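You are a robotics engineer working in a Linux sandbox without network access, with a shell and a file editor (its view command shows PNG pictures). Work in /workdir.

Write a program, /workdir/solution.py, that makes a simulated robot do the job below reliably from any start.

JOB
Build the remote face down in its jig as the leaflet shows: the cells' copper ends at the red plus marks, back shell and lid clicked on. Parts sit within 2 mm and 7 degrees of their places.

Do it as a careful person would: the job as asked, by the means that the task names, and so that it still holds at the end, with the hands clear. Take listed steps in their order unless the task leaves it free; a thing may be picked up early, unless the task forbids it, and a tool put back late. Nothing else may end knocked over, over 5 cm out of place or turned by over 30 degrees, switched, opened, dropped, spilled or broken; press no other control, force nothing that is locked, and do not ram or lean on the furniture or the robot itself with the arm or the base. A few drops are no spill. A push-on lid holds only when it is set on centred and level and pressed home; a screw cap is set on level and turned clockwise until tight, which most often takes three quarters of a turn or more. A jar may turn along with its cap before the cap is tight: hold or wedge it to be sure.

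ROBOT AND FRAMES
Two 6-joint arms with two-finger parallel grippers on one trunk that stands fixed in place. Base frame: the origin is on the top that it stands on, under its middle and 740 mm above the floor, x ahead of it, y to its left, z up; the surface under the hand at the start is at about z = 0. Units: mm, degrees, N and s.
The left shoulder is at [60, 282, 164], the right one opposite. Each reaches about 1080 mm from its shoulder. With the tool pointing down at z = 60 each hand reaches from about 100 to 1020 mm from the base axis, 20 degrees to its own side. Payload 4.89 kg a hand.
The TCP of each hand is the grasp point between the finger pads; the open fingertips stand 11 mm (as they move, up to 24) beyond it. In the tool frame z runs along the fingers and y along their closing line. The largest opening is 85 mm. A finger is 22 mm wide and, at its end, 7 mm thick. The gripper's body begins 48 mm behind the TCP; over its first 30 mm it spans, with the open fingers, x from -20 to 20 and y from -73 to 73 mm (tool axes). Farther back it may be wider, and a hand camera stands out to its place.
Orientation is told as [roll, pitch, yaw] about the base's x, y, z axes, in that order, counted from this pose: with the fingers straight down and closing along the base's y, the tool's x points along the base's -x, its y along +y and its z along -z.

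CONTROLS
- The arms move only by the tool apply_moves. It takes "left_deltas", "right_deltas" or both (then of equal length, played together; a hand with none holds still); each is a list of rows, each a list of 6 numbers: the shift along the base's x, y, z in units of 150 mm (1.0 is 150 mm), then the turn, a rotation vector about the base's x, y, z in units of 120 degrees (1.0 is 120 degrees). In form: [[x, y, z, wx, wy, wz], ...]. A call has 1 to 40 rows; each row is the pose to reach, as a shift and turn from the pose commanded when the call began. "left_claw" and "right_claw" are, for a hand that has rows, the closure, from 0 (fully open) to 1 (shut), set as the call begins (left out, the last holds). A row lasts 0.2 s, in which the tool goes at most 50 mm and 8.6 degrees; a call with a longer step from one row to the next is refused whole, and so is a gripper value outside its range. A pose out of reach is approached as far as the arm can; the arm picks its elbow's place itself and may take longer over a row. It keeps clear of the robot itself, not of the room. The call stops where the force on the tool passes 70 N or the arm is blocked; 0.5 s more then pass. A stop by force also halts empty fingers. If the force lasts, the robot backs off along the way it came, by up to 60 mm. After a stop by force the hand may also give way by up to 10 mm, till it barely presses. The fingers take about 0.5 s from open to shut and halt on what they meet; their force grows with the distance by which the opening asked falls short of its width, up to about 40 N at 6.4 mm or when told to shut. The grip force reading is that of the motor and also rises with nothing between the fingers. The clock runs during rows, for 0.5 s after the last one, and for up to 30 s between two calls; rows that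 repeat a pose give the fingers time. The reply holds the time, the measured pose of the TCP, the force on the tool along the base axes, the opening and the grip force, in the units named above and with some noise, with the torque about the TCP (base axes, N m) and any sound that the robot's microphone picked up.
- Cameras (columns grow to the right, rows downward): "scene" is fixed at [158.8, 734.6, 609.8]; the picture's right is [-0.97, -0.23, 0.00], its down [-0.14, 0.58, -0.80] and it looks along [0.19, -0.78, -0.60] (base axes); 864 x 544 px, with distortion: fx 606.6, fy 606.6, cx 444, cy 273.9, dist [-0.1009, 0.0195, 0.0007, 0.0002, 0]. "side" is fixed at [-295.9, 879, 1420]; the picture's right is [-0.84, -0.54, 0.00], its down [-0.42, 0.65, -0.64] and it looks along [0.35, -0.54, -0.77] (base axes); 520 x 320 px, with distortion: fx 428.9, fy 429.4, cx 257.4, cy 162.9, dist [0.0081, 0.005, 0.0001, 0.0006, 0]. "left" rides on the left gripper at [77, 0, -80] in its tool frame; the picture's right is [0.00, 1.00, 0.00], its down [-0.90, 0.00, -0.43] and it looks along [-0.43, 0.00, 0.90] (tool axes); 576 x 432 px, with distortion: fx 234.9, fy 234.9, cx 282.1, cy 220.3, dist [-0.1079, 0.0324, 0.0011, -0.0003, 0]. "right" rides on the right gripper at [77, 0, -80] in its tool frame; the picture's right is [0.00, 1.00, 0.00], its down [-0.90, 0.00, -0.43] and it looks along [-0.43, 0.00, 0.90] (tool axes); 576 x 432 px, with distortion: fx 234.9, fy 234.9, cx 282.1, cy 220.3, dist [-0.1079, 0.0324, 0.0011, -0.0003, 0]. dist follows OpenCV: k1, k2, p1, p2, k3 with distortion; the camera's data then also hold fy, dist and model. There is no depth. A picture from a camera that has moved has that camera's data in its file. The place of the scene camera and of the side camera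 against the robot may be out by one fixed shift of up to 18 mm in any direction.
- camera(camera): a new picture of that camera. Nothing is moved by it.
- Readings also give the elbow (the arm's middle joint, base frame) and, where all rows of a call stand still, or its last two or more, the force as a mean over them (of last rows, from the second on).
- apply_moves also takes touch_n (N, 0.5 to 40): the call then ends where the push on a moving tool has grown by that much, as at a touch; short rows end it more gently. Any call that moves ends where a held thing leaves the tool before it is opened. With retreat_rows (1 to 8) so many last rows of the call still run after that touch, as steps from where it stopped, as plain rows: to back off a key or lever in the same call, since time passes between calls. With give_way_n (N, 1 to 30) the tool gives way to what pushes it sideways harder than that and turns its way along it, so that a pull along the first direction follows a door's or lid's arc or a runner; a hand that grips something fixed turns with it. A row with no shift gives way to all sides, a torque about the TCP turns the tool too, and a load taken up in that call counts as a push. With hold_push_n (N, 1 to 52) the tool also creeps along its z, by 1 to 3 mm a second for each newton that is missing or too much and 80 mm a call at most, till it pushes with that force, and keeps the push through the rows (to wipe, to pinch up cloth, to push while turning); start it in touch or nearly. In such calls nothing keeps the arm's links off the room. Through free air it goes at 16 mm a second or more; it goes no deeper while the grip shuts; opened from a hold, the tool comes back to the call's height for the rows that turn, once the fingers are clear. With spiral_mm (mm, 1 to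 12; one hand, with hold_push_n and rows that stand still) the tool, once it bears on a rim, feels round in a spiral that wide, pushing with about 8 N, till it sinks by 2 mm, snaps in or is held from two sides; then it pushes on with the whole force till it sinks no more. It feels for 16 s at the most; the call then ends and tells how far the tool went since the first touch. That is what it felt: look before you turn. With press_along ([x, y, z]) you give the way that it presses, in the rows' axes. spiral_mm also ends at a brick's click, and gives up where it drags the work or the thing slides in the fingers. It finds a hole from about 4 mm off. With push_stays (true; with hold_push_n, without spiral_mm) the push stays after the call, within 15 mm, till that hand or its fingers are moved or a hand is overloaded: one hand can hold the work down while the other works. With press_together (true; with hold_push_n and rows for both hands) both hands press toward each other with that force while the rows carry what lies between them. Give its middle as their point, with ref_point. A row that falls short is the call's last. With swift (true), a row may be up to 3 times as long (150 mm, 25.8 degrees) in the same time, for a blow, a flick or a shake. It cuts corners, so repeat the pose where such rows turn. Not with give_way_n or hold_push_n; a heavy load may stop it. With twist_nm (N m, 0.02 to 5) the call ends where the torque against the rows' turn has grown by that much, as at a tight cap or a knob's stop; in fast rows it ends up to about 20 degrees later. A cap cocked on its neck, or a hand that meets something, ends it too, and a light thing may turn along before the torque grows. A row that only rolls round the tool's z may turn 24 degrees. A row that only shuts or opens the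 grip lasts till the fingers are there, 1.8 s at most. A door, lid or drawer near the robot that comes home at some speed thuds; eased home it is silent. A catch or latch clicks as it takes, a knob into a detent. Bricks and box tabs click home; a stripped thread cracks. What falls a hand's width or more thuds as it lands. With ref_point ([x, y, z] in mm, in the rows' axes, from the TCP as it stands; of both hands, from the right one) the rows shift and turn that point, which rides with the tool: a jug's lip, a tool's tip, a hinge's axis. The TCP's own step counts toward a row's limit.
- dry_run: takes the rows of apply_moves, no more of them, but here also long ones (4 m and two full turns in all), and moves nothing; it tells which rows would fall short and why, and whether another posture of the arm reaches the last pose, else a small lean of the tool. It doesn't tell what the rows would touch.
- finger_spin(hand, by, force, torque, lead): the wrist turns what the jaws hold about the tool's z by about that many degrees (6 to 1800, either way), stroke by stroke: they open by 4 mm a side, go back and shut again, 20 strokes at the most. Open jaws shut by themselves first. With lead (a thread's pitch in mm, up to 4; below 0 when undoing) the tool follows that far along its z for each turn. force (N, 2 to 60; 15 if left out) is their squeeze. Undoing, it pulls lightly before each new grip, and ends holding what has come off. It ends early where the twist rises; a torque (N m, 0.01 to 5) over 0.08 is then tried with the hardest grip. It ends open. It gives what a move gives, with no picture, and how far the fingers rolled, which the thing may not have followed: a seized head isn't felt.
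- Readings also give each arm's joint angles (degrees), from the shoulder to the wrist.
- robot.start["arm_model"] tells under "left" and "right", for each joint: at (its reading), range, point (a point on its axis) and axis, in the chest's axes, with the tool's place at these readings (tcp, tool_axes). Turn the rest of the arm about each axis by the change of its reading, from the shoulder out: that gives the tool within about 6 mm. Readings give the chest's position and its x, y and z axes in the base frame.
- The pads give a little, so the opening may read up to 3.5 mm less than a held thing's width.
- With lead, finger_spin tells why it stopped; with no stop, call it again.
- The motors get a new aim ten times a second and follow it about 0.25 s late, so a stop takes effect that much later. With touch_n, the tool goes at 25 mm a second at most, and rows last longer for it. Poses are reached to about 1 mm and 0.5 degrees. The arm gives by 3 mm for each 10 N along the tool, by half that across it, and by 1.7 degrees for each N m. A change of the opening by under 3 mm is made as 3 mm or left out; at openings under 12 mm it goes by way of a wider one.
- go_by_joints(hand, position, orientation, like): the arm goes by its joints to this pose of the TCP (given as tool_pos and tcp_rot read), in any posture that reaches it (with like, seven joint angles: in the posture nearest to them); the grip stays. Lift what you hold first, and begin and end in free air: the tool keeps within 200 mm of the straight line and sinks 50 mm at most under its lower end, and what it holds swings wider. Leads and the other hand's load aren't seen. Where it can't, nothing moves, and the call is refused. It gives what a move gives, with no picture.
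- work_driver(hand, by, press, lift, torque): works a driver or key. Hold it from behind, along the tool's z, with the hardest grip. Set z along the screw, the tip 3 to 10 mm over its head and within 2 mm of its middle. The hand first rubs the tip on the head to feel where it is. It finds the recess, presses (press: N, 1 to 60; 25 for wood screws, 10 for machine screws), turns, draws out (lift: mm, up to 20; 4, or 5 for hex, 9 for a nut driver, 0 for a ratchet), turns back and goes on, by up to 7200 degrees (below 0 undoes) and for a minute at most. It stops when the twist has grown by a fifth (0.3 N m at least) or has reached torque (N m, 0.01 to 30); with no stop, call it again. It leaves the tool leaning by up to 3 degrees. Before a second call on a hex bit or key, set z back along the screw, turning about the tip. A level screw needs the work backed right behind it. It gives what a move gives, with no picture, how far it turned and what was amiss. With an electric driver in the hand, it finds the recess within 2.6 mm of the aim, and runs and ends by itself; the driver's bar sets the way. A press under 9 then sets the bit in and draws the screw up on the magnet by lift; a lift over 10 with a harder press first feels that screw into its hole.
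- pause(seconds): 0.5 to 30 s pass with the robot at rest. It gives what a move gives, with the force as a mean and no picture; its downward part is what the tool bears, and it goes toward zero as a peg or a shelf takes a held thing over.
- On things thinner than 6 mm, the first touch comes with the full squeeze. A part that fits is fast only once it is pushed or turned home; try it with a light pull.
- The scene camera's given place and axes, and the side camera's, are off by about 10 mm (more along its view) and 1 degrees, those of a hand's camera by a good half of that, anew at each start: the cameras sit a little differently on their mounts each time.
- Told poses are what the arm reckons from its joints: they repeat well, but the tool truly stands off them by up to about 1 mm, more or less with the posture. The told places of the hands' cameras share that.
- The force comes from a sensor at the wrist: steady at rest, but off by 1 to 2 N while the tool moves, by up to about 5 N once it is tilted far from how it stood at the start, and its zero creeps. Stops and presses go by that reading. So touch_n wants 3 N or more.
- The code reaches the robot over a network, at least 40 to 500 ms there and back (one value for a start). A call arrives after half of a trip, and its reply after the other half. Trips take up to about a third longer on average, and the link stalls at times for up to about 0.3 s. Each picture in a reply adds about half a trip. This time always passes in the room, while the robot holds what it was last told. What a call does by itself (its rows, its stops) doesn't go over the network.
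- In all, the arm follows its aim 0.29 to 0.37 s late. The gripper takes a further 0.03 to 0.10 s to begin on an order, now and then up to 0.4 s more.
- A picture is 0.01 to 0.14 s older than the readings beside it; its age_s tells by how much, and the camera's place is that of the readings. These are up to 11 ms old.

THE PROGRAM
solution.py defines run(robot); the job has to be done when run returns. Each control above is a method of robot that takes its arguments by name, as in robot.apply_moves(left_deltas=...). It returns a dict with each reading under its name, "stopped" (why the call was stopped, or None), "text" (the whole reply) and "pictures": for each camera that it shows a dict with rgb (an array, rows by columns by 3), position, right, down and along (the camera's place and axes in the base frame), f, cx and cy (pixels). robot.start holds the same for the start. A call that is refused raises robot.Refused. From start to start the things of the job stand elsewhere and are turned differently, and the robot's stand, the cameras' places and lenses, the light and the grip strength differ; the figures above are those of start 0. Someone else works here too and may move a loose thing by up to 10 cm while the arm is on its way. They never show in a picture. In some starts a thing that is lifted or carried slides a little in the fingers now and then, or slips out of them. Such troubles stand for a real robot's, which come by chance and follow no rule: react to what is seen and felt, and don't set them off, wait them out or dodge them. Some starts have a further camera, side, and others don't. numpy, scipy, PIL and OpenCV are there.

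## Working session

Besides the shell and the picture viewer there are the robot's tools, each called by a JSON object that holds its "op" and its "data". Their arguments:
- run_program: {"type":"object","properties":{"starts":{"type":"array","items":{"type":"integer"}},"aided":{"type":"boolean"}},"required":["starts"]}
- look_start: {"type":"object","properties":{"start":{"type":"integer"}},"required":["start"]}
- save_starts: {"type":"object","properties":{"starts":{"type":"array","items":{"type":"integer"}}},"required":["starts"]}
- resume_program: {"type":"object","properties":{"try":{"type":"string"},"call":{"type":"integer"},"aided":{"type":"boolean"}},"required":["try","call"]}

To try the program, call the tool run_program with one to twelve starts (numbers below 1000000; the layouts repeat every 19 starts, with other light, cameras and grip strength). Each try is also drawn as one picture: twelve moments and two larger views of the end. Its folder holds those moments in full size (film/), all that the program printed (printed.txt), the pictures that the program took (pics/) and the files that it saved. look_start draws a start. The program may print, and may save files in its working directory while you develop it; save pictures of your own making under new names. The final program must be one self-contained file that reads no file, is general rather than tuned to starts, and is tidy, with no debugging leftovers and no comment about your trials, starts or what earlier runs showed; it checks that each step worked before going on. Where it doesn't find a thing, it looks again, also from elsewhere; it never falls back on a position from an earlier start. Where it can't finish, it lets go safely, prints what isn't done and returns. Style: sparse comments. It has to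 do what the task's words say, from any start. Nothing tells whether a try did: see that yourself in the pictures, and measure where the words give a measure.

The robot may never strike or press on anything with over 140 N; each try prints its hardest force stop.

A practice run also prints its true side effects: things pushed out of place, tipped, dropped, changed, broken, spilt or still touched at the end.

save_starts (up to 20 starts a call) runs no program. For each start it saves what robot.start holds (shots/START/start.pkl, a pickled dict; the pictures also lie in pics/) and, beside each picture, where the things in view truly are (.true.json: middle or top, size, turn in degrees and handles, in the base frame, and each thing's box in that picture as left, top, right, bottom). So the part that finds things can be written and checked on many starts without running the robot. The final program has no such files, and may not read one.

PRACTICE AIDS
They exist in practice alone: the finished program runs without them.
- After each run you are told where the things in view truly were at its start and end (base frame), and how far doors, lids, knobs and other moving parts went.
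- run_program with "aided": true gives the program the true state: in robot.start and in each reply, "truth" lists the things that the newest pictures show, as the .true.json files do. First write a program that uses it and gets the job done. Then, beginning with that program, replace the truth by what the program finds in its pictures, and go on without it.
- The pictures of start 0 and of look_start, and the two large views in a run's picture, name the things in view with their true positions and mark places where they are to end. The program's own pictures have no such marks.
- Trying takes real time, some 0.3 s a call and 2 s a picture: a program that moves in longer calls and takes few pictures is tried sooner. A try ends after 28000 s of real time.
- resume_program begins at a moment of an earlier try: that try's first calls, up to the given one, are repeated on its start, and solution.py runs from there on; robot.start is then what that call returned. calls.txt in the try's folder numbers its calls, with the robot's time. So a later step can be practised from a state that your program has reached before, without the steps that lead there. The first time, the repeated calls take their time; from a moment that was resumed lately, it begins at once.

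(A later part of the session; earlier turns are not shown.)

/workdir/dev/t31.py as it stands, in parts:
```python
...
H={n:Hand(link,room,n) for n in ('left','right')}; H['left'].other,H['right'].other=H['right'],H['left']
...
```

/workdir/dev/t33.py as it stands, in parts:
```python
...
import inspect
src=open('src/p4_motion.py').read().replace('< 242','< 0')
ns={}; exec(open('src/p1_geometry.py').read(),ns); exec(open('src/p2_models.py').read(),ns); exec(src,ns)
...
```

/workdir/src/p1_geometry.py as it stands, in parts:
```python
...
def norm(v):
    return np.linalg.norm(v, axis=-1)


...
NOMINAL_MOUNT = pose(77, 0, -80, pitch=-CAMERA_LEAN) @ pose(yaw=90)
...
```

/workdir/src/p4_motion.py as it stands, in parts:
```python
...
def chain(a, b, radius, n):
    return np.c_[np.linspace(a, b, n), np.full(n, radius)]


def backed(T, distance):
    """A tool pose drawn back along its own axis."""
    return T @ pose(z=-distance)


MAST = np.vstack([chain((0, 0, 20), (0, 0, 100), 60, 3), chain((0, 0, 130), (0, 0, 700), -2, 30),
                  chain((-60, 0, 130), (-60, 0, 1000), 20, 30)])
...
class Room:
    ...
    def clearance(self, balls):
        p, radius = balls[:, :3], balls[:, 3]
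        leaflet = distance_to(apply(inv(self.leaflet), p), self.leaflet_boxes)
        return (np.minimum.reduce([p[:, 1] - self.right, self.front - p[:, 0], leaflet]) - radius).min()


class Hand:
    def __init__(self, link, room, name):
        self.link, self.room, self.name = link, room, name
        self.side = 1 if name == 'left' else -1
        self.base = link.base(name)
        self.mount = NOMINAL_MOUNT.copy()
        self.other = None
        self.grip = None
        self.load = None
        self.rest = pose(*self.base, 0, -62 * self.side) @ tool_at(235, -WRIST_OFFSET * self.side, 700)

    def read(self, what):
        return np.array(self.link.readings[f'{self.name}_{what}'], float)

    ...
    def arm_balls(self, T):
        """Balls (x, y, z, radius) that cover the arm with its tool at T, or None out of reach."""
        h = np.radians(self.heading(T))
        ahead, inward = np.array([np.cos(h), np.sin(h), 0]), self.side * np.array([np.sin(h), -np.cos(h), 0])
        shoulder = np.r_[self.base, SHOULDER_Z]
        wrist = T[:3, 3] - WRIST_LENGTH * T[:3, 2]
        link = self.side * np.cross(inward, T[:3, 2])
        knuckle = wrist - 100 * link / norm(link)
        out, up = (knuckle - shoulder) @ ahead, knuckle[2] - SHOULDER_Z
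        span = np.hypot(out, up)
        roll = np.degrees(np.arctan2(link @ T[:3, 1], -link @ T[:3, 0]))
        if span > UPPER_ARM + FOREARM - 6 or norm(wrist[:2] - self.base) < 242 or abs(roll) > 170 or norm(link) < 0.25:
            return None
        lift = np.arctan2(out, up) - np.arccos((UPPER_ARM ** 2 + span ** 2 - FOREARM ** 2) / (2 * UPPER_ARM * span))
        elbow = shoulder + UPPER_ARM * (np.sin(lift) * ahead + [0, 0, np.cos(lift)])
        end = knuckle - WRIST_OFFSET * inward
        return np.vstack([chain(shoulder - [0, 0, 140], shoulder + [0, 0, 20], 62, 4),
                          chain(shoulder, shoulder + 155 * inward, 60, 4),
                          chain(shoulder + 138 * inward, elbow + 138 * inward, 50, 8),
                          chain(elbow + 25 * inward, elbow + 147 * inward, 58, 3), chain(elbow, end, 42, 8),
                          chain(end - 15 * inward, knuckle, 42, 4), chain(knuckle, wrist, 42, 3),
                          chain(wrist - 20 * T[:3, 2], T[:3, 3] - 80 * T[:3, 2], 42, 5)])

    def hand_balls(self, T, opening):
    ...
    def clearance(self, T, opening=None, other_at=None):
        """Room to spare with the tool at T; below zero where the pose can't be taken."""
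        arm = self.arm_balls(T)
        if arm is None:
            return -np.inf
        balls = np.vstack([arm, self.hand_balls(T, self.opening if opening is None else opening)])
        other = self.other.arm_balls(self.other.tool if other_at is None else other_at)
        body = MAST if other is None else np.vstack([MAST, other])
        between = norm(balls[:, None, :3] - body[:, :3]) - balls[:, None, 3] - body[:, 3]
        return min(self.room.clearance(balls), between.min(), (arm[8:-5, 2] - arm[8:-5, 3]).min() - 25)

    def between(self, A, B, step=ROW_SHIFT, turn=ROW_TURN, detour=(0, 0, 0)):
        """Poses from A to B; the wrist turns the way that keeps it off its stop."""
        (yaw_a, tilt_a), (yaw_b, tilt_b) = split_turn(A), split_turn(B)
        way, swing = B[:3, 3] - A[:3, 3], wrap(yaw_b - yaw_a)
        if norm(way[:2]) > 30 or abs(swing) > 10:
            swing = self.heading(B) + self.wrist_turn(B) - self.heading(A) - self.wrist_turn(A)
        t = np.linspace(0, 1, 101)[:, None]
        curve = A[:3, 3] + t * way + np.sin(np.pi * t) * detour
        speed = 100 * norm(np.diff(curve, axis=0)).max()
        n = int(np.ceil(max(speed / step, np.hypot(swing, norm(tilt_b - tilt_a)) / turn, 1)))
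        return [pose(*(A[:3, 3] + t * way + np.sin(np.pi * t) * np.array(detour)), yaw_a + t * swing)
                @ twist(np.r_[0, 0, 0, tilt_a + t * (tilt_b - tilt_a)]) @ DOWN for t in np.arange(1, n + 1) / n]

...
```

```bash
cd /workdir && grep -E "DRY|TROUBLE|== |part |at <" runs/017_start29/log.txt | tail -22 | cut -c1-220; echo; grep -E "DRY|TROUBLE|== |part |at <" runs/017_start22/log.txt | sed -n 10,32p | cut -c1-220
```

```text
[297] DRY left hand would fall short: row 8, 9, 10 (row 8: the arm would meet the robot's body; short by 3.0 mm and 1.0 degrees; another posture of the arm reaches the last pose)
[297] TROUBLE no hand reaches it
[331] at <214.3 -417.1 18.7 r0.0 p0.0 y-83.1> 2
[333] DRY left hand would fall short: row 8, 9, 10, 11 (row 8: the arm would meet the other arm; short by 63.0 mm and 2.0 degrees; another posture of the arm reaches the last pose)
[334] DRY left hand would fall short: row 8, 9, 10 (row 8: the arm would meet the robot's body; short by 6.0 mm and 1.0 degrees; another posture of the arm reaches the last pose)
[335] DRY left hand would fall short: row 8, 9, 10 (row 8: the arm would meet the robot's body; short by 5.0 mm and 0.0 degrees; another posture of the arm reaches the last pose)
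[336] DRY left hand would fall short: row 8, 9, 10 (row 8: the arm would meet the robot's body; short by 3.0 mm and 1.0 degrees; another posture of the arm reaches the last pose)
[336] TROUBLE no hand reaches it
[409] at <214.1 -417.1 18.7 r0.0 p0.2 y-82.4> 3
[411] DRY left hand would fall short: row 8, 9, 10, 11 (row 8: the arm would meet the other arm; short by 64.0 mm and 2.0 degrees; another posture of the arm reaches the last pose)
[412] DRY left hand would fall short: row 8, 9, 10 (row 8: the arm would meet the robot's body; short by 6.0 mm and 1.0 degrees; another posture of the arm reaches the last pose)
[413] DRY left hand would fall short: row 8, 9, 10 (row 8: the arm would meet the robot's body; short by 5.0 mm and 0.0 degrees; another posture of the arm reaches the last pose)
[414] DRY left hand would fall short: row 8, 9, 10 (row 8: the arm would meet the robot's body; short by 3.0 mm and 1.0 degrees; another posture of the arm reaches the last pose)
[414] TROUBLE no hand reaches it
[527] TROUBLE it is nowhere to be seen
[640] TROUBLE it is nowhere to be seen
[753] TROUBLE it is nowhere to be seen
[826] at <302.9 -333.3 20.7 r-0.0 p-0.1 y98.1> 5
[945] at <298.7 -321.5 18.6 r-6.3 p-7.8 y-72.3> 5
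[1064] TROUBLE it is nowhere to be seen
[1177] TROUBLE it is nowhere to be seen
[1180] == end (wall 3294s, robot 1465s)

[54] at <389.6 -10.7 -0.1 r-0.0 p-0.3 y76.0> 2
[54] == display (wall 302s, robot 79s)
[58] part <187.1 247.7 16.8 r-0.4 p-0.0 y-89.3> 1
[61] part <187.5 247.5 17.4 r-0.0 p-0.4 y-89.2> 2
[78] == power button (wall 473s, robot 150s)
[79] DRY right hand would fall short: row 10, 11, 12, 13, 14 (row 10: the arm would meet the robot's body; short by 41.0 mm and 0.0 degrees; another posture of the arm reaches the last pose)
[80] DRY right hand would fall short: row 8, 9, 10, 11 (row 8: the arm would meet the robot's body; short by 15.0 mm and 7.0 degrees; another posture of the arm reaches the last pose)
[81] DRY right hand would fall short: row 10, 11, 12, 13, 14 (row 10: the arm would meet the robot's body; short by 36.0 mm and 0.0 degrees; another posture of the arm reaches the last pose)
[82] DRY right hand would fall short: row 10, 11, 12, 13, 14 (row 10: the arm would meet the robot's body; short by 36.0 mm and 2.0 degrees; another posture of the arm reaches the last pose)
[83] DRY right hand would fall short: row 8, 9, 10, 11 (row 8: the arm would meet the robot's body; short by 11.0 mm and 5.0 degrees; another posture of the arm reaches the last pose)
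[84] DRY right hand would fall short: row 8, 9, 10, 11 (row 8: the arm would meet the robot's body; short by 12.0 mm and 5.0 degrees; another posture of the arm reaches the last pose)
[85] DRY right hand would fall short: row 10, 11, 12, 13, 14 (row 10: the arm would meet the robot's body; short by 32.0 mm and 2.0 degrees; another posture of the arm reaches the last pose)
[86] DRY right hand would fall short: row 10, 11, 12, 13, 14 (row 10: the arm would meet the robot's body; short by 31.0 mm and 1.0 degrees; another posture of the arm reaches the last pose)
[86] TROUBLE no hand reaches it
[120] at <186.2 389.5 18.7 r0.2 p0.3 y90.9> 2
[122] DRY right hand would fall short: row 11, 12, 13, 14 (row 11: the arm would meet the other arm; short by 67.0 mm and 3.0 degrees; another posture of the arm reaches the last pose)
[123] DRY right hand would fall short: row 11, 12, 13, 14, 15 (row 11: the arm would meet the other arm; short by 81.0 mm and 2.0 degrees; another posture of the arm reaches the last pose)
[124] DRY right hand would fall short: row 8, 9, 10, 11 (row 8: the arm would meet the other arm; short by 7.0 mm and 1.0 degrees; another posture of the arm reaches the last pose)
[125] DRY right hand would fall short: row 9, 10, 11 (row 9: the arm would meet the robot's body; short by 51.0 mm and 5.0 degrees; another posture of the arm reaches the last pose)
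[126] DRY right hand would fall short: row 10, 11, 12 (row 10: the arm would meet the robot's body; short by 40.0 mm and 1.0 degrees; another posture of the arm reaches the last pose)
[127] DRY right hand would fall short: row 11, 12, 13, 14, 15 (row 11: the arm would meet the other arm; short by 53.0 mm and 3.0 degrees; another posture of the arm reaches the last pose)
[128] DRY right hand would fall short: row 9, 10, 11 (row 9: the arm would meet the robot's body; short by 44.0 mm and 5.0 degrees; another posture of the arm reaches the last pose)
[129] DRY right hand would fall short: row 9, 10, 11 (row 9: the arm would meet the robot's body; short by 43.0 mm and 4.0 degrees; another posture of the arm reaches the last pose)
```

```bash
cd /workdir && for r in runs/01[3457]_start*; do awk -v r=$r '/== back shell/{f=1;print r} /== contact plate/{f=0} f && /\] (down|press |TROUBLE|STOP)/{print "  ",$0}' $r/log.txt | cut -c1-110; done 2>/dev/null | sed 's/  */ /g'
```

```text
runs/014_start18
 [185] down True 0.00 [-0.3 0.43 4.74 0.28 -0.99 -0.38] [0.1 0. 0.3]
 [187] down False 0.00 [ 0.26 -0.34 1.56 -0.02 0.61 0.12] [0.2 0.5 4.2]
 [192] press 8 True 2.01 [-0.2 0.4 1.2]
 [194] press 20 True 1.91 [-0.5 -0.1 2.1]
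 [196] press 30 True 1.71 [-0.4 -0.4 2.9]
 [198] press 40 True 0.61 [-0.5 -0.2 3.5]
runs/015_start12
 [219] down True 0.00 [ 1.42 0.74 3.29 -0.04 -0.88 -0.04] [-0.1 0.1 1.2]
 [224] press 8 True 1.59 [0.2 0.5 2.6]
 [226] press 25 True 0.39 [0.2 0.3 3.2]
runs/015_start14
 [184] down False 0.00 [ 0.26 -0.01 0.6 -0.15 0.52 -0.11] [0.9 0.1 2.7]
 [189] press 8 True 1.46 [0.4 0.6 1.2]
 [191] press 25 True 0.46 [ 0.6 -0.2 0.1]
runs/015_start16
 [188] down True 0.00 [-0.16 0.15 3.46 0.14 -0.92 -0.2 ] [0.2 0.2 2.1]
 [193] press 8 True 4.65 [-0.2 -0.3 2.3]
 [196] TROUBLE it does not sit in its place
 [214] down True 0.00 [-0.31 0.56 3.37 -0.01 -0.61 0.13] [-0.1 -0.3 1.8]
 [219] press 8 True 1.45 [-0.1 0.3 1.7]
 [221] press 25 True 0.25 [-0.6 -0.1 2.8]
runs/015_start2
 [197] down True 0.00 [ 0.77 0.57 3.61 -0.06 -1.13 0.11] [ 0.2 -0.3 2.4]
 [202] press 8 True 4.52 [0. 0. 2.6]
 [205] TROUBLE it does not sit in its place
 [223] down False 0.00 [-0.43 0.58 1.47 0.1 0.25 -0.15] [ 0.5 -0.1 5.5]
 [228] press 8 True 1.42 [-0.2 -0.4 1.9]
 [230] press 25 True 0.02 [-0.1 0.1 3. ]
runs/015_start8
 [185] down False 0.00 [-0.46 0.04 1.32 0.17 0.3 -0.32] [-0.1 -0.4 5.1]
 [188] TROUBLE the right arm fell short
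 [193] TROUBLE the right arm fell short
 [211] down False 0.00 [-0.2 0.23 0.15 -0.23 0.38 -0.23] [ 0.3 -0.4 2.6]
 [216] press 8 True 0.20 [ 0.4 -0.4 1.4]
 [218] press 25 True 0.10 [ 0.1 -0.5 2.6]
 [220] press 40 True -0.10 [-0.7 -0.1 2.9]
 [222] TROUBLE the right arm fell short
 [224] STOP stopped in row 2 (right hand): the held thing left the tool; the commanded pose is now the measu
 [240] down False 0.00 [ 0.12 0.06 -0.13 -0.2 -0.17 -0.05] [ 0.3 -0.1 0.4]
 [245] press 8 True 0.10 [ 0.6 -0.2 1.3]
 [247] press 25 True 0.10 [0.5 0.1 2.3]
 [249] press 40 True -0.00 [ 0. -0.4 3.5]
 [251] TROUBLE the right arm fell short
 [253] STOP stopped in row 2 (right hand): the held thing left the tool; the commanded pose is now the measu
 [269] down False 0.00 [-0.03 0.04 -0.23 0.28 0.18 0.04] [0.5 0. 1.2]
 [274] press 8 True -0.20 [ 0.4 -0.1 1.5]
 [276] press 25 True -0.20 [-0.4 -0.1 2.1]
 [278] press 40 True 0.10 [-0.8 -0.8 3.2]
 [280] TROUBLE the right arm fell short
 [282] STOP stopped in row 2 (right hand): the held thing left the tool; the commanded pose is now the measu
 [298] down False 0.00 [-0.38 0.26 0.12 0.25 0.09 -0.09] [-0.1 -0.5 3.2]
 [303] press 8 True -0.00 [ 0. -0.3 0.9]
 [305] press 25 True -0.20 [-0.3 -0.7 1.9]
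 [307] press 40 True 0.10 [-0.7 -0.6 3.5]
 [309] TROUBLE the right arm fell short
 [311] STOP stopped in row 2 (right hand): the held thing left the tool; the commanded pose is now the measu
 [327] down False 0.00 [ 0.24 -0.31 -0.19 -0.17 -0.02 -0.1 ] [ 0.2 -0.2 -0.8]
 [332] press 8 True -0.00 [ 0.4 -0.7 1.2]
 [334] press 25 True 0.20 [-0.3 -0.6 2.1]
 [336] press 40 True 0.10 [-0.4 -0.5 3.1]
 [338] TROUBLE the right arm fell short
 [340] STOP stopped in row 2 (right hand): the held thing left the tool; the commanded pose is now the measu
 [356] down False 0.00 [ 0.53 0.52 1.38 -0.13 -0.65 0.11] [-1.2 0.8 5.4]
 [361] press 8 True 0.30 [ 0.3 -0.1 1. ]
 [363] press 25 True -0.00 [0.5 0.1 2.5]
 [365] press 40 True -0.00 [-0.3 0. 3. ]
 [367] TROUBLE the right arm fell short
 [369] STOP stopped in row 2 (right hand): the held thing left the tool; the commanded pose is now the measu
runs/015_start9
 [238] down False 0.00 [ 0.12 -0.36 1.32 0.23 0.51 -0. ] [-0.1 -0.1 5.5]
 [243] press 8 True 2.03 [-0.5 0.4 6.3]
 [244] STOP stopped in row 2 (left hand): the held thing left the tool; the commanded pose is now the measur
 [244] TROUBLE stopped in row 2 (left hand): the held thing left the tool; the commanded pose is now the mea
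 [262] down False 0.00 [ 1.41 0.04 2.79 -0.06 -0.81 -0.12] [ 0.4 -0.6 7.5]
 [267] press 8 True -2.37 [-0.3 -0.2 2.6]
 [270] TROUBLE it does not sit in its place
 [288] down False 0.00 [-0.15 0.18 1.17 0.02 0.39 -0.19] [-0.4 -0.4 5.3]
 [293] press 8 True 1.63 [-0.4 0.2 2.1]
 [295] press 25 True 0.63 [-0.1 -0.2 1.1]
runs/017_start19
 [186] down 0.00 [-0.31 0.19 3.84 -0. -0.65 -0.07] [-0.1 -0.2 1.4]
 [187] down 0.00 [-0.74 0.89 3.07 -0. -0.15 -0.07] [-1. -1.5 4.2]
 [191] down 0.00 [ 1.06 1.09 4.36 0.4 -0.59 0.05] [ 0. -0.2 2.3]
 [192] down 0.00 [1. 0.49 3.12 0.2 0.21 0.15] [0.1 0. 3.6]
 [196] down 0.00 [-0.71 0.05 5.9 -0.12 -0.21 0.01] [ 0.3 -0.2 1.3]
 [197] down 0.00 [-0.72 0.25 5.49 -0.12 -0.41 0.01] [ 0. -0.1 2.5]
 [201] down 0.00 [ 0.69 0.76 4.95 -0.12 -0.42 -0.04] [0. 0. 1.4]
 [202] down 0.00 [ 0.55 0.75 4.76 0.28 -0.32 -0.05] [ 0.1 -0.8 3.3]
 [206] down 0.00 [-0.05 -0.34 5.24 0.2 -0.18 -0.06] [ 0. -0.7 1.5]
 [207] down 0.00 [ 0.11 -0.63 4.84 0.2 -0.08 -0.16] [ 0.1 -0.3 2.4]
 [207] TROUBLE it does not go in
 [213] down 0.00 [-0.4 0.23 3.05 -0.14 0.33 0.39] [ 0.3 -0.3 1.4]
 [214] down 0.00 [-0.09 0.34 2.77 -0.35 0.53 0.4 ] [ 0.1 -1.2 3.6]
 [218] down 0.00 [ 0.7 0.58 2.95 -0.21 0.81 0.24] [ 0. -0.1 1.6]
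 [219] down 0.00 [ 0.75 0.43 2.66 -0.31 0.91 0.35] [ 0. -0.2 3.2]
 [223] down 0.00 [-1.05 0.36 5.38 -0.26 -0.56 0.07] [-0.1 -0.6 0.5]
 [224] down 0.00 [-0.5 0.86 2.66 -0.06 0.24 -0.04] [-0.3 -1.1 4.7]
 [228] down 0.00 [-0.27 0.74 1.96 -0.1 0.39 -0.01] [ 0. -1.3 6.4]
 [228] down 0.00 [-0.27 0.74 1.96 -0.1 0.39 -0.01] [ 0. -1.3 6.4]
 [233] press 8 True 1.52 [ 0. -0.4 1.9]
 [235] press 25 True 1.52 [ 0. -0.5 2.8]
 [237] press 40 True 0.32 [-0.1 -0.3 2.6]
runs/017_start20
 [185] down 0.00 [ 0.4 0.73 1.04 0.29 0.06 -0.02] [-0.8 0.7 5.6]
 [185] down 0.00 [ 0.4 0.73 1.04 0.29 0.06 -0.02] [-0.8 0.7 5.6]
 [190] press 8 True 1.80 [-0.6 1.1 1.5]
 [192] press 25 True 0.50 [-1.3 0.9 2.3]
runs/017_start24
 [213] down 0.00 [-0.18 0.65 1.3 -0.1 0.27 0.09] [-1. -0.2 3.4]
 [213] down 0.00 [-0.18 0.65 1.3 -0.1 0.27 0.09] [-1. -0.2 3.4]
 [218] press 8 True 1.54 [-0.2 -0.3 1.2]
 [220] press 25 True 1.54 [-1.1 -1.5 3.3]
 [222] press 40 True 0.34 [-1.2 -1.2 3.6]
runs/017_start25
 [230] down 0.00 [0.3 0.45 5.45 0.02 0.09 0.11] [-0.1 -0.3 0.8]
 [231] down 0.00 [ 0.4 -0.05 5.35 0.02 0.09 0.11] [-1.7 -0.3 3.2]
 [235] down 0.00 [ 0.58 0.29 1.45 -0.16 -0.11 0.05] [-0.8 -0.3 1. ]
 [235] down 0.00 [ 0.58 0.29 1.45 -0.16 -0.11 0.05] [-0.8 -0.3 1. ]
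 [240] press 8 True 1.73 [-0.2 -0.1 1.7]
 [242] press 25 True 1.73 [-0.6 0.4 2.7]
 [244] press 40 True 0.53 [-0.3 -0.4 4.4]
runs/017_start26
 [186] down 0.00 [-0.08 -0.14 3.93 0.14 -0.43 -0.06] [0.4 0. 1.5]
 [187] down 0.00 [-0.18 -0.04 4.13 0.14 -0.43 -0.06] [0. 0.4 1.9]
 [191] down 0.00 [ 1.78 0.47 3.79 0.06 -0.48 -0.02] [0.2 0.5 2.2]
 [192] down 0.00 [ 2.58 0.76 3.09 0.06 -0.48 0.08] [-0.2 -1. 4. ]
 [196] down 0.00 [-0.95 -0.14 1.35 -0.03 0.28 -0.13] [-0.8 -1.2 6.9]
 [196] down 0.00 [-0.95 -0.14 1.35 -0.03 0.28 -0.13] [-0.8 -1.2 6.9]
 [201] press 8 True 1.55 [-0.2 0.6 2. ]
 [203] press 25 True 0.45 [-0.1 -0.2 3.5]
runs/017_start29
 [232] down 0.00 [-0.54 0.53 1.41 0.12 0.41 -0.13] [-0.1 -2. 5.5]
 [232] down 0.00 [-0.54 0.53 1.41 0.12 0.41 -0.13] [-0.1 -2. 5.5]
 [237] press 8 True 1.66 [ 1. -0.6 1.6]
 [239] press 25 True 1.56 [0.1 0.2 2.8]
 [241] press 40 True 0.46 [ 0.9 -0.3 4.1]
```

```bash
cd /workdir && cp -r src tmp/src_v017 && python - <<'E'
import re
p='src/p4_motion.py'; s=open(p).read()
s=s.replace("norm(wrist[:2] - self.base) < 242 or","norm(wrist[:2] - self.base) < 226 or")
s=s.replace('''def backed(T, distance):''','''def gap_between(balls, others):
    return (norm(balls[:, None, :3] - others[:, :3]) - balls[:, None, 3] - others[:, 3]).min()


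def backed(T, distance):''')
s=s.replace('''        self.mount = NOMINAL_MOUNT.copy()
        self.other = None''','''        self.plinth = chain((*self.base, 0), (*self.base, 80), 92, 3)
        self.mount = NOMINAL_MOUNT.copy()
        self.other = None''')
old=s[s.index("        balls = np.vstack([arm, self.hand_balls(T"):s.index("    def between(self")]
new='''        hand = self.hand_balls(T, self.opening if opening is None else opening)
        other = self.other.arm_balls(self.other.tool if other_at is None else other_at)
        body = np.vstack([MAST, self.other.plinth] + ([] if other is None else [other + [0, 0, 0, 9]]))
        balls = np.vstack([arm, hand])
        return min(self.room.clearance(balls), gap_between(balls, body), (arm[8:-5, 2] - arm[8:-5, 3]).min() - 25,
                   gap_between(np.vstack([arm[-8:], hand]), np.vstack([self.plinth, arm[:16] + [0, 0, 0, 9]])))

'''
s=s.replace(old,new)
open(p,'w').write(s)
E
cat > dev/t34.py <<'E'
exec(open('dev/t31.py').read().split('# own-base')[0])
c=collections.Counter()
for r in rows:
    name,own,T,n,kind,f,short,d,_,wt,t=r
    if not(kind=='ok' or 'meet' in kind): continue
    cl=H[name].clearance(T,85,H[name].other.rest)
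    c[(own,int(np.clip(cl,-30,30)//5*5),kind=='ok')]+=1
for own in (True,False):
    print([(b,c[(own,b,True)],c[(own,b,False)]) for b in range(-30,35,5)])
E
python dev/t34.py
```

```text
Counter({(False, 'ok'): 258, (False, 'the arm would meet the robot'): 198, (True, 'ok'): 171, (False, 'joint 3 at its end (1 is at '): 169, (True, 'the arm would meet the robot'): 152, (False, 'the arm would meet the other'): 61, (True, 'joint 6 at its end (1 is at '): 22, (False, 'the arm is stretched'): 7, (False, 'joint 6 at its end (1 is at '): 6, (False, 'joint 3, 6 at its end (1 is '): 1})
[(-30, 15, 125), (-25, 0, 1), (-20, 0, 1), (-15, 0, 2), (-10, 1, 2), (-5, 1, 6), (0, 0, 4), (5, 0, 1), (10, 9, 5), (15, 4, 2), (20, 7, 1), (25, 6, 2), (30, 128, 0)]
[(-30, 6, 155), (-25, 0, 24), (-20, 4, 19), (-15, 4, 24), (-10, 2, 10), (-5, 9, 9), (0, 11, 11), (5, 25, 6), (10, 19, 1), (15, 17, 0), (20, 22, 0), (25, 14, 0), (30, 125, 0)]
```

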